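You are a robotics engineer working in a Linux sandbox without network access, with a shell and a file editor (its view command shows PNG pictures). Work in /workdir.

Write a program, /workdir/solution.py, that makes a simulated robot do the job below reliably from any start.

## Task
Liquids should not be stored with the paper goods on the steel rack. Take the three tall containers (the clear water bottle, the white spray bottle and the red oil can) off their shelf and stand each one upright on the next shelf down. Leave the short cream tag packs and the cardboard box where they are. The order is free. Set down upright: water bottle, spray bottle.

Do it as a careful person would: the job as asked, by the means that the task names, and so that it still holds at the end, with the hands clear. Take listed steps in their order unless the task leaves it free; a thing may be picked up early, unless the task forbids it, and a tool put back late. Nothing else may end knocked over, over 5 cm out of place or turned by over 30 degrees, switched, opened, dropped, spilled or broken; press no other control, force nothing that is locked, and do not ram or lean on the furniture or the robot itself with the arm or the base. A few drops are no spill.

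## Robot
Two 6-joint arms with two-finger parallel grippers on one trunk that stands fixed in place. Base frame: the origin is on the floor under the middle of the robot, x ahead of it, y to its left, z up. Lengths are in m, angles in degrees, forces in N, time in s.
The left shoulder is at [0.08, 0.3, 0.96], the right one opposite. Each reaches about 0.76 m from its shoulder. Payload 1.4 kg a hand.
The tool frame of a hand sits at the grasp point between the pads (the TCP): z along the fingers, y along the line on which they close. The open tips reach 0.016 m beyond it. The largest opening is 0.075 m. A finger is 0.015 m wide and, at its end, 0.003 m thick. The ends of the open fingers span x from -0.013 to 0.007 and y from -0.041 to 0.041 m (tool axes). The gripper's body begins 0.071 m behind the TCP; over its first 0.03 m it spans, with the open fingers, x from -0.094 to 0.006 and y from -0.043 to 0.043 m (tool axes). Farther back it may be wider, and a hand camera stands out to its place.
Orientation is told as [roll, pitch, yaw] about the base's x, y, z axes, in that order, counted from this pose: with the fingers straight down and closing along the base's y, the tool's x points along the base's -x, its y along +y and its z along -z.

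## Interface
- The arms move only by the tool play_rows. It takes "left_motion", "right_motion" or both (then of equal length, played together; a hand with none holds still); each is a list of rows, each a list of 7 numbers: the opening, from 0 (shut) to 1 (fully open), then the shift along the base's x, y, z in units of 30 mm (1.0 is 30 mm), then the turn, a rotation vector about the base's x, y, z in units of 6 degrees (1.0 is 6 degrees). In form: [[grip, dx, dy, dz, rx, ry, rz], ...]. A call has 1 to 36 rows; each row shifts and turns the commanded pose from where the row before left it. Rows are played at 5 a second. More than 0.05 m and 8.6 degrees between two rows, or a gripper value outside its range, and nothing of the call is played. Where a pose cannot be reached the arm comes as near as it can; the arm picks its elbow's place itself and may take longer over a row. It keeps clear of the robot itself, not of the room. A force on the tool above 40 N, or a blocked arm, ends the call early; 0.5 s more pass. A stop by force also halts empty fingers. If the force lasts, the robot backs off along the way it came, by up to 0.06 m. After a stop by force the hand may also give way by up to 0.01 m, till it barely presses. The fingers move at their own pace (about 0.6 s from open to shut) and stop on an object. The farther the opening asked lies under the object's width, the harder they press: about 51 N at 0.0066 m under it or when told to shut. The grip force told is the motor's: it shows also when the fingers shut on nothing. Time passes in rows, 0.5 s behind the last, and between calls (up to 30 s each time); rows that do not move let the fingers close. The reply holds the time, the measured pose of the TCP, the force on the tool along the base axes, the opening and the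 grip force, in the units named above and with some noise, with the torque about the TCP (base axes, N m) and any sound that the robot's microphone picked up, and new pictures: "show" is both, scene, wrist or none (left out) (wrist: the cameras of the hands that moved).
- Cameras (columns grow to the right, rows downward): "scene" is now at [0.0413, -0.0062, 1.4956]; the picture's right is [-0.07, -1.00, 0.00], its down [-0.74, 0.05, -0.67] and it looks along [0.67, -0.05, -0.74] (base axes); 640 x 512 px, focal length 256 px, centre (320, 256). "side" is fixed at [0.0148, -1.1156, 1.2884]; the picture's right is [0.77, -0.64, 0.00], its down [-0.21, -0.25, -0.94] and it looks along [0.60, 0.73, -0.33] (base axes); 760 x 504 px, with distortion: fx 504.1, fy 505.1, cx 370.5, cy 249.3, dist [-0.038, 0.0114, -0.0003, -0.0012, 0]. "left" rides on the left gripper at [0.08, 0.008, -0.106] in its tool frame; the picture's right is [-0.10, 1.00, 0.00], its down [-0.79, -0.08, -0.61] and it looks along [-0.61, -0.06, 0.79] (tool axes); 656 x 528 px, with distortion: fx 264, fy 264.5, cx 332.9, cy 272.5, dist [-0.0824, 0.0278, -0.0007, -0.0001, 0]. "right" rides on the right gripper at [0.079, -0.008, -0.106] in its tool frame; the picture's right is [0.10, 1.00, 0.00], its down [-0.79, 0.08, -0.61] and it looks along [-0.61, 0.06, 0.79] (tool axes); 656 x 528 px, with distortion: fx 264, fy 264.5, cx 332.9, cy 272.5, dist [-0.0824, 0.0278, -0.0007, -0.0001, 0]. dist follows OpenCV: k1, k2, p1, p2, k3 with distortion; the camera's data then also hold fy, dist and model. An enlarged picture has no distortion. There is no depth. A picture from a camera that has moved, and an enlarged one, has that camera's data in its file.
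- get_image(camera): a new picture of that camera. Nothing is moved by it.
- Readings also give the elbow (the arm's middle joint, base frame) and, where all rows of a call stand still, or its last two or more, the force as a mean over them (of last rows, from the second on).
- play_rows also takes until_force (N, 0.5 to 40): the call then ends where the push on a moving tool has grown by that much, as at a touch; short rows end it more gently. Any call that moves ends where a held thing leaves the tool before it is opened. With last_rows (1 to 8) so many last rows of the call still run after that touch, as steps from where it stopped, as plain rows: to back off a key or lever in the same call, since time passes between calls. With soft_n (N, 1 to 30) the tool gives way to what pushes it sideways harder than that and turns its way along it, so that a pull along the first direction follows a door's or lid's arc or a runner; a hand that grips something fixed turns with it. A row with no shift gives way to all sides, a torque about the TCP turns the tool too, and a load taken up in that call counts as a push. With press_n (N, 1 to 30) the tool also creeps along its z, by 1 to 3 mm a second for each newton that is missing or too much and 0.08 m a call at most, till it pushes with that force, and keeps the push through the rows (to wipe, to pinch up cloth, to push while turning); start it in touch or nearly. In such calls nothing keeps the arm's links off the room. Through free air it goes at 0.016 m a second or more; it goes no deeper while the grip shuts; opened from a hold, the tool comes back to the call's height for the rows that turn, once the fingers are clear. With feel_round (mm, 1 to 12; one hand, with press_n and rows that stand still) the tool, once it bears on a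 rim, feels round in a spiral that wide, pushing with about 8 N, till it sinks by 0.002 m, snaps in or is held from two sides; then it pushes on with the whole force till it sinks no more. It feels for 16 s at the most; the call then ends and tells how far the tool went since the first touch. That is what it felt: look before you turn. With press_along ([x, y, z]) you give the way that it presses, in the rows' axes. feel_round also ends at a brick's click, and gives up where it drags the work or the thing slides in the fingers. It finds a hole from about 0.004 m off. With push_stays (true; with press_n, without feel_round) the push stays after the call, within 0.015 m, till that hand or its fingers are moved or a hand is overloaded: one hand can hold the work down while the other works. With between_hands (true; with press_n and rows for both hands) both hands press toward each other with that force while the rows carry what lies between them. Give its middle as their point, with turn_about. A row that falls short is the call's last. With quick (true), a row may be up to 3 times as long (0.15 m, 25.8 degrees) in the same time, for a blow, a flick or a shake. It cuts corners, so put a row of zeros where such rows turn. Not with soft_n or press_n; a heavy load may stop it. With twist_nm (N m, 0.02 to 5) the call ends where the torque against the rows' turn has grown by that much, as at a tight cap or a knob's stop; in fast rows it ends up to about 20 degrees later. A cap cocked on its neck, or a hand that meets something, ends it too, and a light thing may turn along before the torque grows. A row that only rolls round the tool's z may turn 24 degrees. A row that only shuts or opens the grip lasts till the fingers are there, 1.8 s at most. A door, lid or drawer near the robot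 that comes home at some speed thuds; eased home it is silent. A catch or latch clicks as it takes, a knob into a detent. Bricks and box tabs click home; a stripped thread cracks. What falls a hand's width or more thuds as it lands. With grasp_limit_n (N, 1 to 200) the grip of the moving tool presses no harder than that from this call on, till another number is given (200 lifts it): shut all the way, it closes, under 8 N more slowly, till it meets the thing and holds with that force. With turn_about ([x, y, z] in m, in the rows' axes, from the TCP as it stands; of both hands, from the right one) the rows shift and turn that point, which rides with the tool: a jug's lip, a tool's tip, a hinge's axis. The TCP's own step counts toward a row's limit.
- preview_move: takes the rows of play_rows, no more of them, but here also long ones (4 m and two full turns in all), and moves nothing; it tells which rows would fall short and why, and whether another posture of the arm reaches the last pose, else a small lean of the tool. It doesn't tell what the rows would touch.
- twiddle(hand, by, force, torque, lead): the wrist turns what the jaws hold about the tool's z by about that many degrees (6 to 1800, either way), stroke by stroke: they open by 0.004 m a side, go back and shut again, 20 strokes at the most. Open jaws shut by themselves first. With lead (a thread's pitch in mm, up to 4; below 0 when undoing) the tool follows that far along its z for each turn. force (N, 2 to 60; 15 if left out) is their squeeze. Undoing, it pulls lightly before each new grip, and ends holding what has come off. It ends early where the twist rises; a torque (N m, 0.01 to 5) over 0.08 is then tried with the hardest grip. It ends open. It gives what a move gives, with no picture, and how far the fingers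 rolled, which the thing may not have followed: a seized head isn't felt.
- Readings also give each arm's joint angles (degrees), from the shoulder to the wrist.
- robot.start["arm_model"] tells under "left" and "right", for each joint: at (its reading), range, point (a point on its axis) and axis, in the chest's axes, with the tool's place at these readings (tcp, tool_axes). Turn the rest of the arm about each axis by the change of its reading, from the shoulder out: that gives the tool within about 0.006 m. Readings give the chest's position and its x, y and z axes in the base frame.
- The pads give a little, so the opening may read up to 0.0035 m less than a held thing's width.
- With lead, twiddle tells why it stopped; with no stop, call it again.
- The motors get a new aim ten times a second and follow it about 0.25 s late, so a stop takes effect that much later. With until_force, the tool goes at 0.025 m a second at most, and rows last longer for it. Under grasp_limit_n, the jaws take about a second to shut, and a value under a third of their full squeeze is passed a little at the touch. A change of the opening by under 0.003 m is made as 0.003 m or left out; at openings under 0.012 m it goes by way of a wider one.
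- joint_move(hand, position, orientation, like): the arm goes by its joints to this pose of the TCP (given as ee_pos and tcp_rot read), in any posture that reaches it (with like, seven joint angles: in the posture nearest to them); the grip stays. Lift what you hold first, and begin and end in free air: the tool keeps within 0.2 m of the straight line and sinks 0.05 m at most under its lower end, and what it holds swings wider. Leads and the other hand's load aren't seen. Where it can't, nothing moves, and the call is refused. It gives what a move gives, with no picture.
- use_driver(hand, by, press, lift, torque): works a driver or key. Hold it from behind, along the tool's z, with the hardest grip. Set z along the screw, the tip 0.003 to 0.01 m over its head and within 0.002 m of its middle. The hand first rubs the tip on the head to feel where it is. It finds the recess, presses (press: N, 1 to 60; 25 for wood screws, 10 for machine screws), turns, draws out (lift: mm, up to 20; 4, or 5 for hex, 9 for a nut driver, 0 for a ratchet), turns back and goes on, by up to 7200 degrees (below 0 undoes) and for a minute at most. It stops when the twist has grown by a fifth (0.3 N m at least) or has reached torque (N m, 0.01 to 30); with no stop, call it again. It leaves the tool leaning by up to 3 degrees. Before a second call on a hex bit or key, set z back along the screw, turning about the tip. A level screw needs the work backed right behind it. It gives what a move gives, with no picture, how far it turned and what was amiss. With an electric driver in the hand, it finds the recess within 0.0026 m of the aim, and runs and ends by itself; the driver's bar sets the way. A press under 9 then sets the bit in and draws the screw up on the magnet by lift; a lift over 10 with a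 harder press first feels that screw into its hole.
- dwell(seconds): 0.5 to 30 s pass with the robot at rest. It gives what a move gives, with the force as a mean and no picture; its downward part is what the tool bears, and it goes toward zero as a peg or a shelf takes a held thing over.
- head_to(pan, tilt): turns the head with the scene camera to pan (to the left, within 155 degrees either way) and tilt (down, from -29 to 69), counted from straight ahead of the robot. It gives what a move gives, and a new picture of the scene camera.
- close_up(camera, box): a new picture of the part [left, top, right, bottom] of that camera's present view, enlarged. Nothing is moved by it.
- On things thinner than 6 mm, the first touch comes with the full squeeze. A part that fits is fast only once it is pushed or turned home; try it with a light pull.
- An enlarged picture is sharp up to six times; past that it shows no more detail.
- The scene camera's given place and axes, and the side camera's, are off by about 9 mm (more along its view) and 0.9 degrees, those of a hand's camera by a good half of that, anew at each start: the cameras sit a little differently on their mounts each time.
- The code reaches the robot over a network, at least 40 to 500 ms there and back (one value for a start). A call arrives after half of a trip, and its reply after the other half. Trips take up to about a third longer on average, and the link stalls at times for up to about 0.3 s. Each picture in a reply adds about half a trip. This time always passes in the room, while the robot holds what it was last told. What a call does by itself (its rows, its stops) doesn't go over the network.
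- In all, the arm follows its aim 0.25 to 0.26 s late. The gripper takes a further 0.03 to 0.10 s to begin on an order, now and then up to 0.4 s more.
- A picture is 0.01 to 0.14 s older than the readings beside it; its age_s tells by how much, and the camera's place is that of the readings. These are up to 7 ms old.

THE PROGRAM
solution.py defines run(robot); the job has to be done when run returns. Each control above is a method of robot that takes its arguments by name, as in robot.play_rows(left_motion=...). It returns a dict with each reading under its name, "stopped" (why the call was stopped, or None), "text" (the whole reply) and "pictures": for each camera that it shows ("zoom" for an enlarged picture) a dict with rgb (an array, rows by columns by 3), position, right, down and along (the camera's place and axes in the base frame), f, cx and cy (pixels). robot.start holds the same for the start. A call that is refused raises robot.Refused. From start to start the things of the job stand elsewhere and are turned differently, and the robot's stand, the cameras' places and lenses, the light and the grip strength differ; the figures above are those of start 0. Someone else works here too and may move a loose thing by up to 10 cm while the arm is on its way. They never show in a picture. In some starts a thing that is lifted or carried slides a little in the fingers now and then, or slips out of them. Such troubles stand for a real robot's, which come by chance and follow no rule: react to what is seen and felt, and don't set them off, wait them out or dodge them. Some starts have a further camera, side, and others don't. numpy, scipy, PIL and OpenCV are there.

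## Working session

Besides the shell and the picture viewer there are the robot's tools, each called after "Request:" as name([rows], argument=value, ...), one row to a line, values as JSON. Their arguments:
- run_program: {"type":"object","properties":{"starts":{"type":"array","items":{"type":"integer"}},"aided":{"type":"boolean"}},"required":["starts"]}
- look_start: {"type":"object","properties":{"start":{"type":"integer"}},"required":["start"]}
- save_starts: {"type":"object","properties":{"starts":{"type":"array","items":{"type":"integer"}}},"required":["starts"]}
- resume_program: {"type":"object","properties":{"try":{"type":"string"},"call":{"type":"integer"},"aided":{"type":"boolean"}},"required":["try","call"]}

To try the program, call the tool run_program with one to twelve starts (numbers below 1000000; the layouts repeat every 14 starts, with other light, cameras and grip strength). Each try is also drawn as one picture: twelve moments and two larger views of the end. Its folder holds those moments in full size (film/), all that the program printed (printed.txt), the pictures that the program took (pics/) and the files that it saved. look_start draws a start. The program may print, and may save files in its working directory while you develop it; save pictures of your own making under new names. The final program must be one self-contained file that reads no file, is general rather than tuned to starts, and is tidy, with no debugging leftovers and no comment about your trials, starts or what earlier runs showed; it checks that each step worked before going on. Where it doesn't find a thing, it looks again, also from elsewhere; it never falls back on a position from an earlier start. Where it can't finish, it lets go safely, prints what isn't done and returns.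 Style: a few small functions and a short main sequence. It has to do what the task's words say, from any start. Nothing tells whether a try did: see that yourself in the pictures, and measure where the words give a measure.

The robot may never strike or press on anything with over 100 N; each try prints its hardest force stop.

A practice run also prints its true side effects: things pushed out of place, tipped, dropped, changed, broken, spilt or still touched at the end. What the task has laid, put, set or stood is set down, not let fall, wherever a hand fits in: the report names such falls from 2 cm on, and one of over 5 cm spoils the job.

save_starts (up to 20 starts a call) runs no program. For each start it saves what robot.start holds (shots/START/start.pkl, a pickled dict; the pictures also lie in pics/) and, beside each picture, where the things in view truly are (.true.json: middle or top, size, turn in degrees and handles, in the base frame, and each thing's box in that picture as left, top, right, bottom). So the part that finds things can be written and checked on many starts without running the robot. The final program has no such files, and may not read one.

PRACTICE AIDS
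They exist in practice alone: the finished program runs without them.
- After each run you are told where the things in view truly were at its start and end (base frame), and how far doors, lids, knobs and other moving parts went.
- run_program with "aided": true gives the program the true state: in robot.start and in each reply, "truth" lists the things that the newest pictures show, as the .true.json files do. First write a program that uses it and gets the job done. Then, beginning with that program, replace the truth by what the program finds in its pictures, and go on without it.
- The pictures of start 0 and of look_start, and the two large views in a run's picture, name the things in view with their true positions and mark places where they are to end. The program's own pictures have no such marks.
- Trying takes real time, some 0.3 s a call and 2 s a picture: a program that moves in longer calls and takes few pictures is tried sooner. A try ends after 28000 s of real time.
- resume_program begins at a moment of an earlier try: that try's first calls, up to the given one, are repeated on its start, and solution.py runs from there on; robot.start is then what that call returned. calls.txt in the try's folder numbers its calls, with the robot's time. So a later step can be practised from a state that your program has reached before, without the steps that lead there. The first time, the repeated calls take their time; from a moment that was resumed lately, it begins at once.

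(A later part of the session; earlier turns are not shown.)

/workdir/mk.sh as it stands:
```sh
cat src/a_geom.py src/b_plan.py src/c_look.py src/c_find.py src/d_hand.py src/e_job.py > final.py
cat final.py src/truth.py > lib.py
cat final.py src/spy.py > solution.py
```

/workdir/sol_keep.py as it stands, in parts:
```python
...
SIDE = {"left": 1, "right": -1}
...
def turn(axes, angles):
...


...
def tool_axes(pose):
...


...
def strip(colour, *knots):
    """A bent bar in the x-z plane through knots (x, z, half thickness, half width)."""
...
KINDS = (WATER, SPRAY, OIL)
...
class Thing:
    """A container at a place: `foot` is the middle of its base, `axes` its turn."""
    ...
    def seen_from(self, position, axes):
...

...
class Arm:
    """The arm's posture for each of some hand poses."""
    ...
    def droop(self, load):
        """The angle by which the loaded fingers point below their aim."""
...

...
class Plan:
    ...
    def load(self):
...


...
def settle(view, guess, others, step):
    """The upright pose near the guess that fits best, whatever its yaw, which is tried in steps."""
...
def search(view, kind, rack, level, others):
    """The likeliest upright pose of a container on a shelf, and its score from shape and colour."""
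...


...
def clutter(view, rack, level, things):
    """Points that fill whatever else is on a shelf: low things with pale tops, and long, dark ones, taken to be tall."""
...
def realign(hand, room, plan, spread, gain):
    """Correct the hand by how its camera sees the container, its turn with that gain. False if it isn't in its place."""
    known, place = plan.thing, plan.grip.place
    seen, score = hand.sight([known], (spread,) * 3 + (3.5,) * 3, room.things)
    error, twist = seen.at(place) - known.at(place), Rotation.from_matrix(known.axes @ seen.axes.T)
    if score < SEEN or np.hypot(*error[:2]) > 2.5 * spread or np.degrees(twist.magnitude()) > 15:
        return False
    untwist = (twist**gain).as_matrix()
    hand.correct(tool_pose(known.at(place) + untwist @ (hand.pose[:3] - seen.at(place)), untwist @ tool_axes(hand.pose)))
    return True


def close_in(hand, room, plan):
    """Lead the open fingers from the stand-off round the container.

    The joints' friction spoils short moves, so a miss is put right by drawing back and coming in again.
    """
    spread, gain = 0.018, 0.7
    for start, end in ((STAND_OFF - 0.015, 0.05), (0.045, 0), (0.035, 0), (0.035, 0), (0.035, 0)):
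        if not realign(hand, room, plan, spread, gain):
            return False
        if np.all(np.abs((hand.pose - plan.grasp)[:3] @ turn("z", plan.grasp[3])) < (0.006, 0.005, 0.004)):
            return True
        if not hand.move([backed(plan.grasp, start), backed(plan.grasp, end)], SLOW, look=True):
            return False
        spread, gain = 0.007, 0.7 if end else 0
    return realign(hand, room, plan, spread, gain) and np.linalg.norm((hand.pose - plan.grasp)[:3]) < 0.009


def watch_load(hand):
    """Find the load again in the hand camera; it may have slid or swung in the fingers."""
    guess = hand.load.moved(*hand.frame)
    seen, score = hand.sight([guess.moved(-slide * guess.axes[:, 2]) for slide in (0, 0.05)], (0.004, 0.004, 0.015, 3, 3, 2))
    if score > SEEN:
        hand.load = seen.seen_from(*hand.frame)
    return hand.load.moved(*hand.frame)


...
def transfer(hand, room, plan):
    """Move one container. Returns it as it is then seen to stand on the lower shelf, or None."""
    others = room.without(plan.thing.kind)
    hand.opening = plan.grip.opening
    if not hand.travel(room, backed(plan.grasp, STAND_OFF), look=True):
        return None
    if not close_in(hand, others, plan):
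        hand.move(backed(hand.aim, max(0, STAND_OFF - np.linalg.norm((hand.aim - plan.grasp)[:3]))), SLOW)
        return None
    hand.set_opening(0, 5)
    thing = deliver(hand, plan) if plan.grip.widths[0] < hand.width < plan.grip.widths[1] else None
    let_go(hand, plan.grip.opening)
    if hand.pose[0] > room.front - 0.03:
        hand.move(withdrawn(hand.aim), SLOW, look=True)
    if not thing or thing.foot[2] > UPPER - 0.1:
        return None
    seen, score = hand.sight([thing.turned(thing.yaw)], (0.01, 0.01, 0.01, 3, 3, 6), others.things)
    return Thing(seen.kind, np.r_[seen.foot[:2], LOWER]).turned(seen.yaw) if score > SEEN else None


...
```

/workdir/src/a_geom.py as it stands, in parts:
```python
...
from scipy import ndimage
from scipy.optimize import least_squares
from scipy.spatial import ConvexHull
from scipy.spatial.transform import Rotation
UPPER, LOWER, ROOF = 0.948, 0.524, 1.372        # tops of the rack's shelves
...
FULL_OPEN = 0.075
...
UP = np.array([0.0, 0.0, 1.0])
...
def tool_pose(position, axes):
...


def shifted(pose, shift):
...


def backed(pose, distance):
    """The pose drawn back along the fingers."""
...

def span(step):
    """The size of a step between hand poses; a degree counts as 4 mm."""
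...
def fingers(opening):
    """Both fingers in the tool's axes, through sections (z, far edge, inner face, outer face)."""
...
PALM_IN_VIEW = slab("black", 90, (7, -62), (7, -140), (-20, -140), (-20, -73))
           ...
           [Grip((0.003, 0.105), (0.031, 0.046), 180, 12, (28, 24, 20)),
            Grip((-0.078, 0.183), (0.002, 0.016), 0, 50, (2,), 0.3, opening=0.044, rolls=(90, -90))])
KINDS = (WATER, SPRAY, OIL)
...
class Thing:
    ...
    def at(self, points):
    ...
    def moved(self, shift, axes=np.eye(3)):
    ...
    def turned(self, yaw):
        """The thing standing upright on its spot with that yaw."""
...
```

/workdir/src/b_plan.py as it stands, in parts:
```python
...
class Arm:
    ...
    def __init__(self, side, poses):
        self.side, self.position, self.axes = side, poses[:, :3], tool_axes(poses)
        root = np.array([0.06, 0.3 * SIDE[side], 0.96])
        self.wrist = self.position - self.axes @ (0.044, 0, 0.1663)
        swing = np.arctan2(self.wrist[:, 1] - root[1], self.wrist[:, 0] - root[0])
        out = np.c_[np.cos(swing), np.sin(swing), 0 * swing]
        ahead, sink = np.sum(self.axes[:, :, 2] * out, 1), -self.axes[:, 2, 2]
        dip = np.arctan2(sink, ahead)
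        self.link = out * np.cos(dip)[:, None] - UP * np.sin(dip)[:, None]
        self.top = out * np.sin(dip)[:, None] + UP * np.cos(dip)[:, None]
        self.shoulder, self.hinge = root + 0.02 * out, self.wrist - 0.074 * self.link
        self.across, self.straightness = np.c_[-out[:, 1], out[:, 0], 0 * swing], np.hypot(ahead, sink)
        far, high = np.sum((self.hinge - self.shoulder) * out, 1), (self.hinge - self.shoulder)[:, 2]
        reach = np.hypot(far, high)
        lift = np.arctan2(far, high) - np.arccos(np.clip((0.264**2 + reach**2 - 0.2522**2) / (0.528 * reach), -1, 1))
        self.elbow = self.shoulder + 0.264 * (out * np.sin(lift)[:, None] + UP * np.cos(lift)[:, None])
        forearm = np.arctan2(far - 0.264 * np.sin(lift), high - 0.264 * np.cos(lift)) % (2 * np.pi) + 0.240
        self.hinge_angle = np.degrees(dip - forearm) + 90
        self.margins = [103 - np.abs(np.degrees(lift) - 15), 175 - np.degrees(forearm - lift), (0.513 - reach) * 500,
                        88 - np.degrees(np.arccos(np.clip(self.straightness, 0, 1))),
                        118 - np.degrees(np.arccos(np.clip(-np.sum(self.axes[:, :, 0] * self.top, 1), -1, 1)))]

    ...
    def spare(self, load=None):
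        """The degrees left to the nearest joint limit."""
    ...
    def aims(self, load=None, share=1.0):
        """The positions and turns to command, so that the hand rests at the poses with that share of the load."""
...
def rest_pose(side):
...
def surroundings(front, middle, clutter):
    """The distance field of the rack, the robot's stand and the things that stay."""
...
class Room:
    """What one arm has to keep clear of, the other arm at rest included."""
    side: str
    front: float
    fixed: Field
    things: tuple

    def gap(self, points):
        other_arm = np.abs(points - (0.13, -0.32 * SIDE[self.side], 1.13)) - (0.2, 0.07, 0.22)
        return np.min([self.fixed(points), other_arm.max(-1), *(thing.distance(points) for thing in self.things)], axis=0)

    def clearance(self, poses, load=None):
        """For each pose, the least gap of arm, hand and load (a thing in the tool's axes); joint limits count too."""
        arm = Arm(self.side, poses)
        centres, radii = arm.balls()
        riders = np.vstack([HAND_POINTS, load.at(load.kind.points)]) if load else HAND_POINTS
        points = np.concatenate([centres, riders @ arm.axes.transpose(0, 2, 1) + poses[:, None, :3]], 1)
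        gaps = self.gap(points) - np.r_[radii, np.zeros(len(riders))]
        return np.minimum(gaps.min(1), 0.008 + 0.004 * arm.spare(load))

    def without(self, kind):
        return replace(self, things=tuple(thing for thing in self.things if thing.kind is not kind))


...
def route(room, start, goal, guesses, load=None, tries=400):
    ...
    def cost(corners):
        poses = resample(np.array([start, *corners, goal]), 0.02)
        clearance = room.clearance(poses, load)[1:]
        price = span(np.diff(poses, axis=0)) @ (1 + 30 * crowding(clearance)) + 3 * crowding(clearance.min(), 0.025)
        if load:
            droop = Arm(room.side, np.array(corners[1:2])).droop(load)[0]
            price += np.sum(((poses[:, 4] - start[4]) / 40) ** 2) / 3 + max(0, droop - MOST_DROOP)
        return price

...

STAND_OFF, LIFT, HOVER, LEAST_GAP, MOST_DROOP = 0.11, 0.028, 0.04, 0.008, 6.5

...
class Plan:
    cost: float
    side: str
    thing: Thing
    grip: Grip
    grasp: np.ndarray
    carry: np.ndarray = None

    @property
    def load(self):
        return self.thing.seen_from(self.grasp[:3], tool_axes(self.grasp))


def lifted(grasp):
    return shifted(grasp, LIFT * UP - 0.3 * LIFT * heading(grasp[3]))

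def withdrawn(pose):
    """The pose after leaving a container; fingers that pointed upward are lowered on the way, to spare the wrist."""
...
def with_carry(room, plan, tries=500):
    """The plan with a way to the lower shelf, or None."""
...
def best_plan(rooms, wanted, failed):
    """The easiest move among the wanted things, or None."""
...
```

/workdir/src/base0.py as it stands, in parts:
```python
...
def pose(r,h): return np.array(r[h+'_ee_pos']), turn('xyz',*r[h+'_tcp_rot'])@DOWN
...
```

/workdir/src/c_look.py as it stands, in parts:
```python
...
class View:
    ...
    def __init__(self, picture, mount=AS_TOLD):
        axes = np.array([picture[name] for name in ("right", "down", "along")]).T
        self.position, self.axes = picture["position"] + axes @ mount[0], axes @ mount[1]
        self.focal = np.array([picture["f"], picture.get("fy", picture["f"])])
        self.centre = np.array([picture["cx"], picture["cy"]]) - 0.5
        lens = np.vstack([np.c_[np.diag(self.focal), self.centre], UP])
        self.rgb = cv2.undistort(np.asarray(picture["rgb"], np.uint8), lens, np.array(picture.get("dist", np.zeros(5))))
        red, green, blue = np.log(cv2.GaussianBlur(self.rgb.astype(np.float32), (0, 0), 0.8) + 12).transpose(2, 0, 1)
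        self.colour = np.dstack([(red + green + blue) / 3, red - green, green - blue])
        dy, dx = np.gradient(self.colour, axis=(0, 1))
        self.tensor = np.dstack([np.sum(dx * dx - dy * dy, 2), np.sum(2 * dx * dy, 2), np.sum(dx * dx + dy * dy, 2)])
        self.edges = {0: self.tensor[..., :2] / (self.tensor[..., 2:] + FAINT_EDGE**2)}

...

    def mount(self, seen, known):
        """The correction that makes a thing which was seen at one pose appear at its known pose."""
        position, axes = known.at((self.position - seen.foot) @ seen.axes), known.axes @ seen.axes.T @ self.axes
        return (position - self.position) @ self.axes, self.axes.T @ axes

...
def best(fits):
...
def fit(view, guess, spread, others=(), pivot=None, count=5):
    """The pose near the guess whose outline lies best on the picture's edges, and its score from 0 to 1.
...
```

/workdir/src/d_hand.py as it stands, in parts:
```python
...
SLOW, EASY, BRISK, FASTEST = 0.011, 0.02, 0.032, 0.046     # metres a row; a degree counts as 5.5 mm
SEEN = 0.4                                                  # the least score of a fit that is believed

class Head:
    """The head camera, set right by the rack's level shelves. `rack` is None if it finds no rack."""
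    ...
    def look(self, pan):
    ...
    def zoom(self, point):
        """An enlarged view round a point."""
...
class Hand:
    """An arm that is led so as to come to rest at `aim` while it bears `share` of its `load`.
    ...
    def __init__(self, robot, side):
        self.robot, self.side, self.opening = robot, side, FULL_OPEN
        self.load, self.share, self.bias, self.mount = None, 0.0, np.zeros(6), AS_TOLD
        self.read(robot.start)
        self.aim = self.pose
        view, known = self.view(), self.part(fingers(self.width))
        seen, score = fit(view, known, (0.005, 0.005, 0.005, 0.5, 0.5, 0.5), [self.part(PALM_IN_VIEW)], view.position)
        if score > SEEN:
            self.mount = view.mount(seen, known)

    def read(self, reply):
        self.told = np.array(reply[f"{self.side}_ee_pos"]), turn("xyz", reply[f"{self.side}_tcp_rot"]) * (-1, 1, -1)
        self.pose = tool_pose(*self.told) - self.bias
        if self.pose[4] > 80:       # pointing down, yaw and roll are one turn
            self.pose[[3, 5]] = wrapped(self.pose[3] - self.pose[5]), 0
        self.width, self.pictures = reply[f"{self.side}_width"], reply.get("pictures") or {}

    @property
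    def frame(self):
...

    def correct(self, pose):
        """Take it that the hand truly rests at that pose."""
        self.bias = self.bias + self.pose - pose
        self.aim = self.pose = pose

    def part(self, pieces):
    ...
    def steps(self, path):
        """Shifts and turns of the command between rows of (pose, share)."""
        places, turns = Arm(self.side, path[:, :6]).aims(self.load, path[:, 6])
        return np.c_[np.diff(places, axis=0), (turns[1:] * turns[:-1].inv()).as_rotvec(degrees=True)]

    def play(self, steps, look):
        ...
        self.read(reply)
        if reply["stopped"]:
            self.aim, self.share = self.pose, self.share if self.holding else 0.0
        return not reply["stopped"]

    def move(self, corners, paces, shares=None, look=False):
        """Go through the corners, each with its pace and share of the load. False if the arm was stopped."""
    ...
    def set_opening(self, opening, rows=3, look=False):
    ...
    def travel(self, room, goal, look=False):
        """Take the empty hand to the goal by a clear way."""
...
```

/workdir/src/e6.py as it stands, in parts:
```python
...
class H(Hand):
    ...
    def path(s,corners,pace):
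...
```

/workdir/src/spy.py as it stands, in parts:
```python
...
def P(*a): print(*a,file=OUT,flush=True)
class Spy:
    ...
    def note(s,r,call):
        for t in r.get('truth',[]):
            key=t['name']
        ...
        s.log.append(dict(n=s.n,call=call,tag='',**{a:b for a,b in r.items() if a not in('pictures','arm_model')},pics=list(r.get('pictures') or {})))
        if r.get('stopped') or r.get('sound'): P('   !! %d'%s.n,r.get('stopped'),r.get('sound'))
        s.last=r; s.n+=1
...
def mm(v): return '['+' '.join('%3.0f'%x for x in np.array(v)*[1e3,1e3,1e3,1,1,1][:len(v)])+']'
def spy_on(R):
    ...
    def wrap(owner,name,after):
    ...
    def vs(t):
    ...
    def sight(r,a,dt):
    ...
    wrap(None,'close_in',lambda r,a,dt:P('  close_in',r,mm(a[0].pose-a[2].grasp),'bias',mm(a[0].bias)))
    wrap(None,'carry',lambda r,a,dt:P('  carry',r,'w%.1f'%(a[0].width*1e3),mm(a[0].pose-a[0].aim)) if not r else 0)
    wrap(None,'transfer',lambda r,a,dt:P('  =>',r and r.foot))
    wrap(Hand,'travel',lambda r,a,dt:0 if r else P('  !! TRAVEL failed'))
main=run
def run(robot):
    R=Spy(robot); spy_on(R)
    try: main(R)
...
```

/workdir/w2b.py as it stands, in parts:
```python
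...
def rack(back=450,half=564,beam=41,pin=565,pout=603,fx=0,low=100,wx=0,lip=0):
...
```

Request:
resume_program(try="021_start101", call=25, aided=true)

```text
start 101: the program ran to its end; ended at 97 s after 8 calls; force stops 0; side effects: oil can is still touched; picture: runs/023_start101/film.png
truly, at the start (base frame, m): water bottle middle [0.593, 0.158, 1.054], turned 135.0 degrees; fourth rack shelf top [0.715, -0.1, 0.524], turned -90.0 degrees; spray bottle middle [0.7, 0.035, 1.083], turned -104.0 degrees; oil can middle [0.633, -0.131, 1.041], turned -11.0 degrees; small tag pack middle [0.58, 0.333, 0.966], turned -4.0 degrees; small tag pack middle [0.58, 0.248, 0.966], turned -3.0 degrees; extra large tag pack middle [0.58, -0.262, 0.966], turned 3.0 degrees; lid middle [0.593, 0.158, 1.158], turned 135.0 degrees; packing carton middle [0.677, -0.482, 1.008], turned -90.0 degrees; hand brush middle [0.59, -0.4, 0.563], turned -90.0 degrees
truly, at the end (base frame, m): water bottle middle [0.608, 0.181, 0.63], turned 88.0 degrees; fourth rack shelf top [0.715, -0.1, 0.524], turned -90.0 degrees; spray bottle middle [0.7, 0.035, 1.083], turned -104.0 degrees; oil can middle [0.395, -0.144, 0.999], turned -78.0 degrees; extra large tag pack middle [0.58, -0.262, 0.966], turned 3.0 degrees; spray bottle trigger middle [0.709, 0.071, 1.173], turned to -0.0 degrees (shut 0.0, open 20.0); duct tape middle [0.576, 0.086, 1.396], turned -77.0 degrees; packing carton middle [0.677, -0.482, 1.008], turned -90.0 degrees; small tag pack middle [0.58, 0.248, 0.966], turned -3.0 degrees; large tag pack middle [0.8, -0.047, 0.966], turned -90.0 degrees; large tag pack middle [0.8, -0.167, 0.966], turned -90.0 degrees
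truly, parts that move: spray bottle trigger turns from 0 (shut) to 20 (open) degrees: -0 at the start, -0 to -0 on the way, -0 at the end
3 [ 0.581 -0.118  1.152] [ -3.   0. -93.] w8.7 [-8.  7. -4.] (array([  61.,  -10., -111.]), [0.641, -0.132, 1.041], 3, 0.943) 
5 [ 0.58  -0.12   1.155] [ -3.   1. -92.] w8.7 [-7.  8. -8.] (array([  60.,   -6., -113.]), [0.639, -0.13, 1.042], 2, 0.945) 
7 [ 0.573 -0.121  1.167] [ -6.   1. -92.] w8.7 [ 7. -8. -3.] (array([  59.,   -7., -115.]), [0.631, -0.134, 1.052], 2, 0.957) 
9 [ 0.55  -0.115  1.187] [-13.   1. -93.] w16.1 [10. -9. -0.] (array([  38.,   -5., -131.]), [0.586, -0.128, 1.056], 19, 0.939) 
11 [ 0.532 -0.108  1.17 ] [-20.   6. -91.] w6.7 [-0. -0. -1.] (array([  56.,   -3., -122.]), [0.583, -0.13, 1.048], 7, 0.944) stopped in row 2 (left hand): the arm was blocked; the commanded pose 
13 [ 0.517 -0.105  1.172] [-26.   6. -89.] w6.7 [ 5. -4. -0.] (array([  54.,   -1., -123.]), [0.565, -0.129, 1.049], 8, 0.943) 
16 [ 0.468 -0.101  1.169] [-41.   5. -89.] w6.7 [ 6. -5.  1.] (array([  56.,    2., -122.]), [0.511, -0.136, 1.047], 6, 0.945) 
22 [ 0.379 -0.103  1.117] [-69.   8. -89.] w6.7 [ 1. -2. -1.] (array([  44.,   -0., -118.]), [0.395, -0.144, 0.999], 9, 0.892)
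```

```bash
cd /workdir && cp sol_keep.py solution.py; cat > blk2.py <<'E'
import pickle,glob,numpy as np
from lib import *
from scipy.spatial.transform import Rotation as Rot
KN={k.name:k for k in KINDS}
out=[]
for d in sorted(glob.glob('runs/021_*')):
    L=pickle.load(open(d+'/log.pkl','rb')); F={f['n']:f for f in pickle.load(open(d+'/fits.pkl','rb')) if f['who']=='deliver'}
    for s in SIDE:
        told=lambda e:(np.array(e[s+'_ee_pos']),Rot.from_matrix(turn('xyz',e[s+'_tcp_rot'])*(-1,1,-1)))
        p,R=told(L[0])
        for e in L[1:]:
            rows=e.get('args',{}).get(s+'_motion')
            if not rows: continue
            for r in rows: p=p+np.array(r[1:4])*.03; R=Rot.from_rotvec(np.array(r[4:])*6,degrees=True)*R
            q,Q=told(e)
            if e['n'] in F:
                f=F[e['n']]; load=Thing(KN[f['kind']],f['foot'],f['axes']).seen_from(f['pose'][:3],tool_axes(f['pose']))
                za=np.degrees(np.arccos(R.as_matrix()[:,2]@Q.as_matrix()[:,2]))
                out.append('%-5s %s %s z %.1f model %.1f  pos %.0f q5 %.0f'%(f['kind'][:5],d[-3:],s[0],za,Arm(s,(f['pose']+f['bias'])[None]).droop(load)[0],np.linalg.norm(p-q)*1e3,e[s+'_joint angles'][5]))
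            if e['stopped'] or 'out of reach' in e['text']: break
print('\n'.join(sorted(out)))
E
python3 blk2.py
```

```text
oil c 100 r z 4.0 model 3.3  pos 21 q5 59
oil c 101 l z 7.1 model 5.9  pos 45 q5 58
oil c 102 l z 7.4 model 5.9  pos 51 q5 53
oil c 103 r z 4.2 model 3.7  pos 20 q5 62
oil c 104 l z 7.8 model 6.5  pos 45 q5 60
oil c 105 l z 8.3 model 6.4  pos 53 q5 58
oil c 106 r z 3.0 model 2.6  pos 17 q5 34
oil c 107 r z 3.5 model 2.5  pos 18 q5 48
oil c 108 r z 4.0 model 3.1  pos 20 q5 51
oil c 109 r z 6.9 model 6.0  pos 40 q5 58
oil c 110 r z 4.2 model 3.5  pos 21 q5 59
oil c 111 r z 3.7 model 2.4  pos 20 q5 39
spray 100 r z 7.8 model 5.8  pos 60 q5 35
spray 101 r z 13.0 model 4.8  pos 112 q5 31
spray 102 l z 7.0 model 5.4  pos 62 q5 30
spray 103 r z 7.6 model 6.1  pos 58 q5 35
spray 104 l z 8.4 model 7.1  pos 57 q5 39
spray 105 l z 7.2 model 6.1  pos 54 q5 35
spray 106 r z 4.7 model 3.7  pos 49 q5 24
spray 107 r z 8.5 model 6.5  pos 57 q5 37
spray 109 r z 6.6 model 5.1  pos 57 q5 29
spray 110 r z 7.5 model 6.3  pos 59 q5 34
spray 111 l z 6.9 model 5.2  pos 56 q5 32
water 100 l z 5.0 model 5.2  pos 32 q5 48
water 101 l z 4.2 model 4.8  pos 26 q5 45
water 102 l z 5.4 model 6.1  pos 36 q5 54
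water 103 l z 5.5 model 6.3  pos 34 q5 56
water 104 l z 3.5 model 3.2  pos 22 q5 36
water 105 l z 5.9 model 6.6  pos 32 q5 59
water 106 l z 5.6 model 6.1  pos 34 q5 55
water 107 l z 6.2 model 6.3  pos 39 q5 56
water 109 l z 6.4 model 6.4  pos 46 q5 51
water 110 l z 4.8 model 5.4  pos 27 q5 50
```

```bash
cd /workdir && sed -i "s|out.append('%-5s|P_=(f['pose']+f['bias'])[None]; out.append('mpos %.0f '%(1e3*np.linalg.norm(Arm(s,P_).aims(load)[0]-P_[:,:3]))+str(np.round(e[s+'_joint angles']))+'%-5s|" blk2.py && python3 blk2.py | grep spray; cat src/e5.py src/e6.py | head -70
```

```text
mpos 40 [ 17.  -1.   0. 114. -36.  24.  13.]spray 106 r z 4.7 model 3.7  pos 49 q5 24
mpos 45 [ 15.   0.   0. 114. -21.  32.   2.]spray 111 l z 6.9 model 5.2  pos 56 q5 32
mpos 46 [ 17.  -3.   0. 120. -35.  35.  12.]spray 100 r z 7.8 model 5.8  pos 60 q5 35
mpos 48 [ 10. -19.   0. 135. -41.  37.  14.]spray 107 r z 8.5 model 6.5  pos 57 q5 37
mpos 48 [ 32.  -3.   0. 127. -42.  35.   8.]spray 103 r z 7.6 model 6.1  pos 58 q5 35
mpos 48 [ 36.  21.   0. 100. -49.  31.  28.]spray 101 r z 13.0 model 4.8  pos 112 q5 31
mpos 49 [ 27.   8.   0. 108. -34.  29.   7.]spray 109 r z 6.6 model 5.1  pos 57 q5 29
mpos 50 [ 21.  -3.   0. 116. -38.  35.  14.]spray 105 l z 7.2 model 6.1  pos 54 q5 35
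mpos 51 [ 13. -16.   0. 127. -31.  39.   8.]spray 104 l z 8.4 model 7.1  pos 57 q5 39
mpos 51 [ 25.   7.   0. 108. -40.  30.  13.]spray 102 l z 7.0 model 5.4  pos 62 q5 30
mpos 52 [ 27.   4.   0. 117. -43.  34.  10.]spray 110 r z 7.5 model 6.3  pos 59 q5 34
def run(robot):
    h=resumed(robot)
    h.tag='hold'
    for i in range(2): r=h.play(np.zeros((5,6)),show='wrist')
    h.opening=.075; h.tag='open'
    for i in range(2): r=h.play(np.zeros((5,6)),show='wrist')
    save()
import pickle
np.set_printoptions(linewidth=250,precision=3,suppress=True)
LOG=[]
class H(Hand):
    def __init__(s,robot,side):
        super().__init__(robot,side); s.ap=s.pose[:3].copy(); s.aR=Rotation.from_matrix(s.axes); s.tag=''; s.W=0; s.c=np.zeros(3); s.name=''
    def rows(s,poses,W,**o):
        p,R=Arm(s.side,poses).aims(W,s.c)
        P=np.vstack([s.ap,p]); RR=Rotation.concatenate([s.aR,R])
        r=s.play(np.c_[np.diff(P,axis=0)/.03,(RR[1:]*RR[:-1].inv()).as_rotvec(degrees=True)/6],**o)
        s.ap,s.aR=p[-1],R[-1]
        aim=tool_pose(s.ap,s.aR.as_matrix())
        t=[t for t in r.get('truth',[]) if t['name']==s.name]
        LOG.append(dict(tag=s.tag,side=s.side,aim=aim,goal=poses[-1],pose=s.pose.copy(),q=r[s.side+'_joint angles'],stopped=r['stopped'],w=s.width,c=s.c,name=s.name,truth=t))
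        print(s.tag,s.pose,'err',np.round((s.pose-poses[-1])*[1e3,1e3,1e3,1,1,1],1),'w%.4f'%s.width,t and (np.round((t[0]['centre']-s.pose[:3])*1e3),t[0]['tilt']),r['stopped'])
        if o.get('show'): LOG[-1]['pic']=r['pictures'][s.side]
        pickle.dump((LOG,s.robot.start['arm_model']),open('log.pkl','wb'))
        if r['stopped']:
            p,R=Arm(s.side,s.pose[None]).aims(s.W,s.c); s.ap,s.aR=p[0],R[0]
        return r['stopped']
    def path(s,corners,pace):
        path = resample(np.array([s.pose, *corners]), 0.003)
        marks = np.r_[0, np.cumsum(span(np.diff(path, axis=0)))]
        time = np.linspace(0, 1, min(30,int(1.25 * marks[-1] / pace) + 3))
        speed = np.minimum(1, 5 * np.minimum(time, 1 - time))
        progress = np.r_[0, np.cumsum(speed[1:] + speed[:-1])]
        return np.array([np.interp(marks[-1] * progress / progress[-1], marks, column) for column in path.T]).T[1:]
    def move(s,*corners,pace=.03,**o):
        return s.rows(s.path(corners,pace),s.W,**o)
def run(robot):
    hands={s:H(robot,s) for s in SIDE}
    for h in hands.values(): h.move(rest_pose(h.side))
    r=robot.head_to(pan=0,tilt=46); names={t['name'] for t in r['truth']}
    front,mid,things,cl=from_truth(r['truth']+[t for t in robot.start['truth'] if t['name'] not in names])
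    F=surroundings(front,mid,cl)
    for kind,W,cz in ((SPRAY,7,.085),(WATER,4.5,.085),(OIL,3,.045)):
        th=[t for t in things if t.kind is kind]
        p=cheapest([o for sd in SIDE for o in grasps(Room(sd,F,tuple(things)),th[0])],1)[0]; things.remove(th[0])
        h=hands[p.side]; room=Room(p.side,F,tuple(things+th)); g=p.grasp; sg=SIDE[p.side]; h.name=kind.name; h.tag='free'
        print(kind.name,p.side,g)
        h.move(*free_way(room,h.pose,backed(g,STAND_OFF))[1:],pace=.035)
        h.set_opening(p.grip.opening); h.move(backed(g,.05),pace=.015,show='wrist'); h.move(g,pace=.012,show='wrist'); h.set_opening(0); h.tag='shut'; h.move(h.pose,show='wrist')
        h.c=p.thing.seen_from(g[:3],tool_axes(g)).at(np.array([0,0,cz])); h.W=W
        up=shifted(g,UP*.035)
        st=np.array([.40,.1*sg,1.15,-70*sg,g[4],0])
        way=h.path([up,shifted(up,(.45-g[0],0,0)),st],.02)
        h.tag='out'
        h.rows(np.vstack([[h.pose]*6,way]),np.r_[np.linspace(0,W,7)[1:],[W]*len(way)],show='wrist')
        h.tag='load'
        def go(x,y,z,yaw,dp=0): return h.move(np.array([x,y*sg,z,yaw*sg,g[4]+dp,0]),pace=.02,show='wrist')
        for a in ((.4,.1,1.15,-70),(.4,.1,1.1,-70),(.4,.1,1.05,-70),(.4,.1,1.05,-70,8),(.4,.1,1.05,-70,0),(.4,.0,1.05,-80),(.4,-.1,1.05,-85),(.4,-.1,.95,-85),(.4,-.1,.85,-85,8),(.4,-.05,.8,-80,8),(.4,-.05,.9,-80),(.4,.05,1.1,-70),(.4,.05,1.1,-62),(.4,.05,1.1,-54),(.4,.05,1.1,-46),(.4,.05,1.1,-38),(.4,.05,1.1,-30)):
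            if go(*a): break
        go(.4,.1,1.1,-70)
        way=h.path([shifted(up,(.45-g[0],0,0)),up,shifted(g,UP*.01)],.02); h.tag='back'
        h.rows(np.vstack([way,[g]*6]),np.r_[[W]*len(way),np.linspace(W,0,7)[1:]],show='wrist'); h.W=0; h.tag='free'
        h.set_opening(.075); h.move(backed(g,STAND_OFF),pace=.015,show='wrist'); things+=th
        h.move(*free_way(room,h.pose,rest_pose(p.side))[1:],pace=.035)
        pickle.dump((LOG,robot.start['arm_model']),open('log.pkl','wb'))
```

```bash
cd /workdir && python3 - <<'E'
s=open('src/b_plan.py').read()
s=s.replace("175 - np.degrees(forearm - lift), (0.513 - reach) * 500,","175 - np.degrees(forearm - lift), (0.515 - reach) * 500,")
s=s.replace('''    """What one arm has to keep clear of, the other arm at rest included."""
    side: str
    front: float
    fixed: Field
    things: tuple
''','''    """What one arm has to keep clear of, the other arm at rest included."""
    hand: "Hand"
    front: float
    fixed: Field
    things: tuple

    @property
    def side(self):
        return self.hand.side
''')
s=s.replace("return np.minimum(gaps.min(1), 0.008 + 0.004 * arm.spare(load))","return np.minimum(gaps.min(1), 0.004 * self.hand.arm(poses).spare(load))")
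s=s.replace("droop = Arm(room.side, np.array(corners[1:2])).droop(load)[0]","droop = room.hand.arm(corners[1]).droop(load)[0]")
s=s.replace("0.11, 0.028, 0.04, 0.008, 6.5","0.11, 0.028, 0.04, 0.008, 4.5")
open('src/b_plan.py','w').write(s)

s=open('src/a_geom.py').read()
s=s.replace("(2,), 0.3, opening=0.044, rolls=(90, -90))","(2,), 0.3, rolls=(90, -90))")
s=s.replace("from scipy.optimize import least_squares\n","")
open('src/a_geom.py','w').write(s)

s=open('src/d_hand.py').read()
s=s.replace('''    def correct(self, pose):''','''    def arm(self, poses):
        """The postures that the motors take for these true poses."""
        return Arm(self.side, np.atleast_2d(poses) + self.bias)

    def correct(self, pose):''')
s=s.replace("places, turns = Arm(self.side, path[:, :6]).aims(self.load, path[:, 6])","places, turns = self.arm(path[:, :6]).aims(self.load, path[:, 6])")
open('src/d_hand.py','w').write(s)
E
cat > src/e_job.py <<'E'


# ---------------------------------------------------------------- taking stock

def on_upper_shelf(head, kinds):
    """The containers of these kinds that the head sees standing on the upper shelf."""
    wide = head.look(0)
    rough = [search(wide, kind, head.rack, UPPER, ()) for kind in kinds]
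    rough = [thing for thing, score in sorted(rough, key=lambda found: -found[1]) if score > 0.6 * SEEN]
    found = []
    for index, guess in enumerate(rough):
        thing, score = settle(head.zoom(guess.centre), guess, found + rough[index + 1:], 5)
        if score > SEEN and all(np.linalg.norm(thing.foot - other.foot) > 0.05 for other in found):
            found.append(thing)
    return found


def look_over(hand, room, rack, level, kinds):
    """The containers of these kinds that the hand's camera finds standing on a shelf, from a place in front of it."""
    sign, (height, pitch) = SIDE[hand.side], {UPPER: (1.17, 30), LOWER: (0.93, 62)}[level]
    hand.travel(room, np.array([0.32, 0.2 * sign, height, -20 * sign, pitch, 0]), look=True)
    view, others = hand.view(), [hand.part(fingers(hand.width) + PALM_IN_VIEW)]
    seen, _ = fit(view, rack, (0.012, 0.012, 0.012, 3, 3, 3), others, view.position)
    view.remount(view.mount(seen, rack))
    hand.travel(room, rest_pose(hand.side))
    others += [thing for thing in room.things if thing.kind not in kinds]
    return [thing for thing, score in (search(view, kind, rack, level, others) for kind in kinds) if score > SEEN]


def survey(head, hands, placed):
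    """All the containers that are found standing, and the room of each arm. The hands look for what the head misses."""
    def missing():
        return [kind for kind in KINDS if all(thing.kind is not kind for thing in things)]

    def rooms():
        fixed = surroundings(*head.rack.foot[:2], np.vstack([clutter(head.wide, head.rack, level, things) for level in (UPPER, LOWER)]))
        return {side: Room(hand, head.rack.foot[0], fixed, tuple(things)) for side, hand in hands.items()}

    things = list(placed)
    things += on_upper_shelf(head, missing())
    for level, side in product((LOWER, UPPER), SIDE):
        if missing():
            things += look_over(hands[side], rooms()[side], head.rack, level, missing())
    return things, rooms()


# ---------------------------------------------------------------- moving one container

def realign(hand, room, plan, spread, gain):
    """Correct the hand by how its camera sees the container, its turn with that gain. False if it isn't in its place."""
    known, place = plan.thing, plan.grip.place
    seen, score = hand.sight([known], (spread,) * 3 + (3.5,) * 3, room.things)
    error, twist = seen.at(place) - known.at(place), Rotation.from_matrix(known.axes @ seen.axes.T)
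    if score < SEEN or np.hypot(*error[:2]) > 2.5 * spread or np.degrees(twist.magnitude()) > 15:
        return False
    untwist = (twist**gain).as_matrix()
    hand.correct(tool_pose(known.at(place) + untwist @ (hand.pose[:3] - seen.at(place)), untwist @ tool_axes(hand.pose)))
    return True


def close_in(hand, room, plan):
    """Lead the open fingers from the stand-off round the container.

    The joints' friction spoils short moves, so a miss is put right by drawing back and coming in again.
    """
    spread, gain = 0.018, 0.7
    for start, end in ((STAND_OFF - 0.015, 0.05), (0.045, 0), (0.035, 0), (0.035, 0), (0.035, 0)):
        if not realign(hand, room, plan, spread, gain) or hand.arm(plan.grasp).spare()[0] < 1:
            return False
        if np.all(np.abs((hand.pose - plan.grasp)[:3] @ turn("z", plan.grasp[3])) < (0.006, 0.005, 0.004)):
            return True
        if not hand.move([backed(plan.grasp, start), backed(plan.grasp, end)], SLOW, look=True):
            return False
        spread, gain = 0.007, 0.7 if end else 0
    return realign(hand, room, plan, spread, gain) and np.linalg.norm((hand.pose - plan.grasp)[:3]) < 0.009


def watch_load(hand):
    """Find the load again in the hand camera; it may have slid or swung in the fingers."""
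    guess = hand.load.moved(*hand.frame)
    seen, score = hand.sight([guess], (0.006, 0.004, 0.012, 3, 3, 2))
    if score < 1.5 * SEEN:
        slid = [guess.moved(-slide * guess.axes[:, 2]) for slide in (0.01, 0.04, 0.07)]
        seen, score = best([(seen, score), hand.sight(slid, (0.015, 0.015, 0.015, 8, 8, 5))])
    if score > SEEN:
        hand.load = seen.seen_from(*hand.frame)
    return hand.load.moved(*hand.frame)


def standing(hand, pose, foot):
    """The hand pose, turned little from `pose`, that stands the load on that foot as upright as the joints allow."""
    tilt = Rotation.align_vectors(UP, tool_axes(pose) @ hand.load.axes[:, 2])[0].as_rotvec(degrees=True)
    lean = np.linalg.norm(tilt) + 1e-9
    for angle in np.linspace(np.clip(lean - 2, 0, 12), 0, 4):
        axes = Rotation.from_rotvec(tilt * angle / lean, degrees=True).as_matrix() @ tool_axes(pose)
        upright = tool_pose(foot - axes @ hand.load.foot, axes)
        if hand.arm(upright).spare(hand.load)[0] > 2:
            break
    return upright


def rests(thing, behind):
    """Whether a held thing has come down on a shelf, with its foot behind that x."""
    return thing.foot[0] > behind and min(abs(thing.foot[2] - level) for level in (UPPER, LOWER)) < 0.012


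def carry(hand, room, plan, way):
    """Take the load along what is left of a planned way, allowing for how it now lies, and lower it at the end."""
    thing = watch_load(hand)
    if hand.stopped and rests(thing, room.front - 0.03):
        hand.share = 0.0
        if rests(thing, room.front + 0.06):
            return True
        hand.move(standing(hand, hand.pose, thing.foot + LIFT * UP), SLOW, 1.0)
    change = standing(hand, way[-1], way[-1, :3] + tool_axes(way[-1]) @ plan.load.foot) - way[-1]
    *far, near, above, end = way
    corners = [*shifted(np.array(far), np.tile(change[2] * UP, (len(far), 1))), near + change, above + change]
    corners = corners[1 + np.argmin([span(np.linspace(a, b, 30) - hand.pose).min() for a, b in zip(corners, corners[1:])]):]
    end = shifted(end + change, -0.006 * UP)
    paces = [BRISK] * (len(corners) - 1) + [EASY, SLOW, EASY]
    return hand.move([*corners, end, end], paces, [1] * len(corners) + [1, 0], look=True)


def stand_up(hand):
    """Lower and right the load until the shelf bears it, then take the push off it. Returns it as it stands, or None."""
    for _ in range(4):
        thing = watch_load(hand)
        borne = hand.share == 0 and hand.pose[2] > hand.aim[2] - 0.003
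        if borne and thing.lean < 6:
            break
        hand.move(standing(hand, hand.pose, thing.foot - 0.006 * UP), SLOW, 0.0, look=True)
    hand.move(np.r_[hand.pose[:3], hand.aim[3:]], SLOW)
    return hand.load.moved(*hand.frame)


def deliver(hand, room, plan):
    """Carry the gripped container down, or back if that fails. Returns it as it is set down, or None."""
    way = np.vstack([plan.grasp, plan.carry, shifted(plan.carry[-1], -HOVER * UP)])
    hand.load = plan.thing.seen_from(*hand.frame)
    hand.move([hand.aim, lifted(hand.aim), *way[2:4]], [EASY, SLOW, EASY, BRISK], 1.0, look=True)
    at_halt = span(hand.pose - way[3]) < 0.07
    for attempt in [way[3:]] * 2 * int(at_halt) + [way[::-1]] * 2:
        if hand.holding and carry(hand, room, plan, attempt) and hand.holding:
            return stand_up(hand)
    return None


def let_go(hand, room, plan, thing):
    """Open the fingers and draw them off the container, keeping it between them. Returns it as last seen, or None."""
    hand.load, hand.share = None, 0.0
    hand.set_opening(hand.width + 0.008)
    hand.set_opening(plan.grip.opening, look=True)
    held = hand.pose
    for stage in ([backed(held, 0.015), backed(held, 0.05)], [withdrawn(held)], []):
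        seen, score = hand.sight([thing, thing.turned(thing.yaw)], (0.008, 0.008, 0.008, 3, 3, 4), room.things)
        thing, hand.aim = seen if score > SEEN else thing, hand.pose
        aside = np.clip((thing.at(plan.grip.place) - held[:3]) @ tool_axes(held), -0.025, 0.025) * (1, 1, 0)
        if stage:
            hand.move([shifted(pose, tool_axes(held) @ aside) for pose in stage], SLOW, look=True)
    return thing if score > SEEN and thing.lean < 15 else None


def transfer(hand, room, plan):
    """Move one container. Returns it as it is then seen to stand on the lower shelf, or None."""
    others, thing = room.without(plan.thing.kind), plan.thing
    hand.opening = plan.grip.opening
    if not hand.travel(room, backed(plan.grasp, STAND_OFF), look=True):
        return None
    if not (close_in(hand, others, plan) and (final := with_carry(others, plan))):
        hand.move(backed(hand.aim, max(0, STAND_OFF - np.linalg.norm((hand.aim - plan.grasp)[:3]))), SLOW)
        return None
    hand.set_opening(0, 5)
    if plan.grip.widths[0] < hand.width < plan.grip.widths[1]:
        thing = deliver(hand, others, final)
    if not thing:
        if not hand.holding:
            hand.load, hand.share = None, 0.0
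            hand.set_opening(FULL_OPEN)
            if hand.pose[0] > room.front - 0.03:
                hand.move(withdrawn(hand.pose), SLOW)
        return None
    thing = let_go(hand, others, plan, thing)
    return Thing(thing.kind, np.r_[thing.foot[:2], LOWER]).turned(thing.yaw) if thing and not thing.is_up else None


def run(robot):
    hands = {side: Hand(robot, side) for side in SIDE}
    for hand in hands.values():
        hand.move(rest_pose(hand.side), BRISK)
    head, placed, failed = Head(robot), [], []
    while head.rack and len(failed) < 6:
        things, rooms = survey(head, hands, placed if len(placed) < len(KINDS) else [])
        placed = [thing for thing in things if not thing.is_up]
        if not (plan := best_plan(rooms, [thing for thing in things if thing.is_up], failed)):
            break
        hand, room = hands[plan.side], rooms[plan.side]
        if thing := transfer(hand, room, plan):
            placed.append(thing)
            room = replace(room, things=(*room.without(thing.kind).things, thing))
        else:
            failed.append((plan.side, plan.grip))
        if hand.holding or not hand.travel(room, rest_pose(hand.side)):
            break
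    for kind in KINDS:
        done = any(thing.kind is kind for thing in placed)
        print(f"{kind.name}: {'stands' if done else 'NOT DONE, is not seen standing'} on the lower shelf")
E
python3 - <<'E'
s=open('/workdir/src/a_geom.py').read()
s=s.replace('''    @property
    def lean(self):''','''    @property
    def is_up(self):
        """Whether it is nearer to the upper shelf than to the lower one."""
        return self.foot[2] > (UPPER + LOWER) / 2

    @property
    def lean(self):''')
open('/workdir/src/a_geom.py','w').write(s)
s=open('/workdir/src/c_look.py').read()
s=s.replace('''        axes = np.array([picture[name] for name in ("right", "down", "along")]).T
        self.position, self.axes = picture["position"] + axes @ mount[0], axes @ mount[1]
''','''        self.position = np.array(picture["position"])
        self.axes = np.array([picture[name] for name in ("right", "down", "along")]).T
        self.remount(mount)
''')
s=s.replace('''    def mount(self, seen, known):''','''    def remount(self, mount):
        self.position, self.axes = self.position + self.axes @ mount[0], self.axes @ mount[1]

    def mount(self, seen, known):''')
open('/workdir/src/c_look.py','w').write(s)
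s=open('/workdir/src/d_hand.py').read()
s=s.replace('''        self.width, self.pictures = reply[f"{self.side}_width"], reply.get("pictures") or {}
''','''        self.width, self.pictures = reply[f"{self.side}_width"], reply.get("pictures") or {}
        self.stopped = bool(reply.get("stopped"))
''')
s=s.replace('''        if reply["stopped"]:
            self.aim, self.share = self.pose, self.share if self.holding else 0.0
        return not reply["stopped"]''','''        if self.stopped:
            self.aim, self.share = self.pose, self.share if self.holding else 0.0
        return not self.stopped''')
open('/workdir/src/d_hand.py','w').write(s)
s=open('/workdir/src/spy.py').read()
s=s.replace("if r.get('stopped') or r.get('sound'): P('   !! %d'%s.n,r.get('stopped'),r.get('sound'))","if r.get('stopped'): P('   !! %d'%s.n,r['stopped'][:75])\n        for l in r.get('text','').split('\\n'):\n            if 'out of reach' in l or 'sound' in l or 'heard' in l: P('   !! %d'%s.n,l[-90:])")
s=s.replace("    wrap(None,'carry',lambda r,a,dt:P('  carry',r,'w%.1f'%(a[0].width*1e3),mm(a[0].pose-a[0].aim)) if not r else 0)\n",
"""    wrap(None,'carry',lambda r,a,dt:P('  carry',r,'w%.1f'%(a[0].width*1e3),mm(a[0].pose-a[0].aim)) if not r else 0)
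    def searched(r,a,dt):
        if sys._getframe(3).f_code.co_name!='on_upper_shelf': P('  look %d %.1f %-12s %.2f'%(R.n,a[3],r[0].kind.name,r[1]),r[0].foot[:2],'%.0f'%r[0].yaw,vs(r[0]))
    wrap(None,'search',searched)
    wrap(None,'with_carry',lambda r,a,dt:P('  replan',r and '%.1f %s'%(r.cost-a[1].cost,r.carry[-1][[0,1,3]])) if sys._getframe(2).f_code.co_name=='transfer' else 0)
""")
open('/workdir/src/spy.py','w').write(s)
E
sh mk.sh; python3 -c "import final"; cat t2.py | head -30; python3 --version
```

```text
from lib import *
import json,time,sys
np.set_printoptions(linewidth=250,precision=3,suppress=True)
for st in map(int,sys.argv[1:]):
    front,mid,things,cl=from_truth(json.load(open(f'shots/{st}/pics/000_scene.true.json'))['things'])
    t0=time.time(); F=surroundings(front,mid,cl); print('start',st)
    for _ in range(3):
        t0=time.time()
        rooms={s:Room(s,front,F,tuple(things)) for s in SIDE}
        p=best_plan(rooms,[t for t in things if t.foot[2]>.9],[])
        if p is None: print('   NONE',[(t.kind.name,t.foot,round(t.yaw)) for t in things if t.foot[2]>.9]); break
        room=rooms[p.side]; o=room.without(p.thing.kind)
        held=p.load
        P=resample(p.carry,.008); cc=o.clearance(P,held)
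        end=shifted(p.carry[-1],-UP*HOVER)
        w=free_way(room,rest_pose(p.side),backed(p.grasp,STAND_OFF))
        things=list(o.things)+[held.moved(end[:3],tool_axes(end))]
        room2=Room(p.side,front,F,tuple(things))
        w2=free_way(room2,withdrawn(end),rest_pose(p.side))
        g=lambda r,w:-1 if w is None else r.clearance(resample(w,.008)).min()*1000
        print('  %-12s %-5s cost %.1f z%.3f'%(p.thing.kind.name,p.side,p.cost,p.grip.point[1]),p.grasp[[0,1,3,4,5]],'gap %.0f carry %.0f'%(1000*o.clearance(p.grasp[None])[0],1000*cc.min()),'spare %.0f'%Arm(p.side,P).spare(held).min(),'tilt %.0f'%np.ptp(p.carry[:,4]),'droop',Arm(p.side,p.carry[2:4]).droop(held).round(1),"legs %.2f %.2f"%(span(np.diff(p.carry[:3],axis=0)).sum(),span(np.diff(p.carry[2:],axis=0)).sum()),'->',end[[0,1,3]],'ways %.0f %.0f'%(g(room,w),g(room2,w2)),'%.1fs'%(time.time()-t0))
Python 3.13.15
```

```bash
cd /workdir && python3 - <<'E'
s=open('src/d_hand.py').read()
s=s.replace('''        self.stopped = bool(reply.get("stopped"))
''','')
s=s.replace("self.robot, self.side, self.opening = robot, side, FULL_OPEN","self.robot, self.side, self.opening, self.stopped = robot, side, FULL_OPEN, False")
s=s.replace('''        if self.stopped:
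''','''        self.stopped = bool(reply["stopped"]) or span(self.pose - self.aim) > ASTRAY
        if self.stopped:
''')
s=s.replace('''SEEN = 0.4   ''','''ASTRAY = 0.07                                               # a hand this far from its aim hasn't got there
SEEN = 0.4   ''')
open('src/d_hand.py','w').write(s)
s=open('src/e_job.py').read()
s=s.replace("at_halt = span(hand.pose - way[3]) < 0.07","at_halt = span(hand.pose - way[3]) < ASTRAY")
s=s.replace('''def rests(thing, behind):
    """Whether a held thing has come down on a shelf, with its foot behind that x."""
    return thing.foot[0] > behind and min(abs(thing.foot[2] - level) for level in (UPPER, LOWER)) < 0.012''',
'''def rests(thing, behind, tolerance=0.012):
    """Whether a held thing has come down on a shelf, with its foot behind that x."""
    return thing.foot[0] > behind and min(abs(thing.foot[2] - level) for level in (UPPER, LOWER)) < tolerance''')
s=s.replace('''def stand_up(hand):''','''def stand_up(hand, room):''')
s=s.replace('''        borne = hand.share == 0 and''','''        if not (hand.holding and rests(thing, room.front + 0.02, 0.05)):
            return None
        borne = hand.share == 0 and''')
s=s.replace('''        if hand.holding and carry(hand, room, plan, attempt) and hand.holding:
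            return stand_up(hand)
''','''        if hand.holding and carry(hand, room, plan, attempt) and (thing := stand_up(hand, room)):
            return thing
''')
s=s.replace('''        if not hand.holding:
            hand.load, hand.share = None, 0.0
            hand.set_opening(FULL_OPEN)
            if hand.pose[0] > room.front - 0.03:
                hand.move(withdrawn(hand.pose), SLOW)
''','''        if not hand.holding:
            hand.load, hand.share, hand.aim = None, 0.0, hand.pose
            if hand.pose[0] > room.front - 0.03:
                hand.move(withdrawn(hand.pose), SLOW)
''')
open('src/e_job.py','w').write(s)
E
sh mk.sh; python3 -c "import final"
cat > summ.py <<'E'
# one line a start: truth at the end from the log
import pickle,glob,sys,re,numpy as np
for d in sorted(glob.glob('runs/%s_*'%sys.argv[1])):
    t=open(d+'/dev.txt').read()
    ev=[re.sub(r'\s+',' ',l.strip())[:95] for l in t.split('\n') if ('!!' in l and not('MOVED oil' in l and 'tilt' in l and int(l.split()[-1])<5)) or 'False' in l or '=> None' in l or 'Traceback' in l or 'replan None' in l]
    print(d[5:],'plans',t.count('PLAN')-1,*['\n     '+e for e in ev[:int(sys.argv[2]) if len(sys.argv)>2 else 6]])
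E
```

```text
(no output)
```

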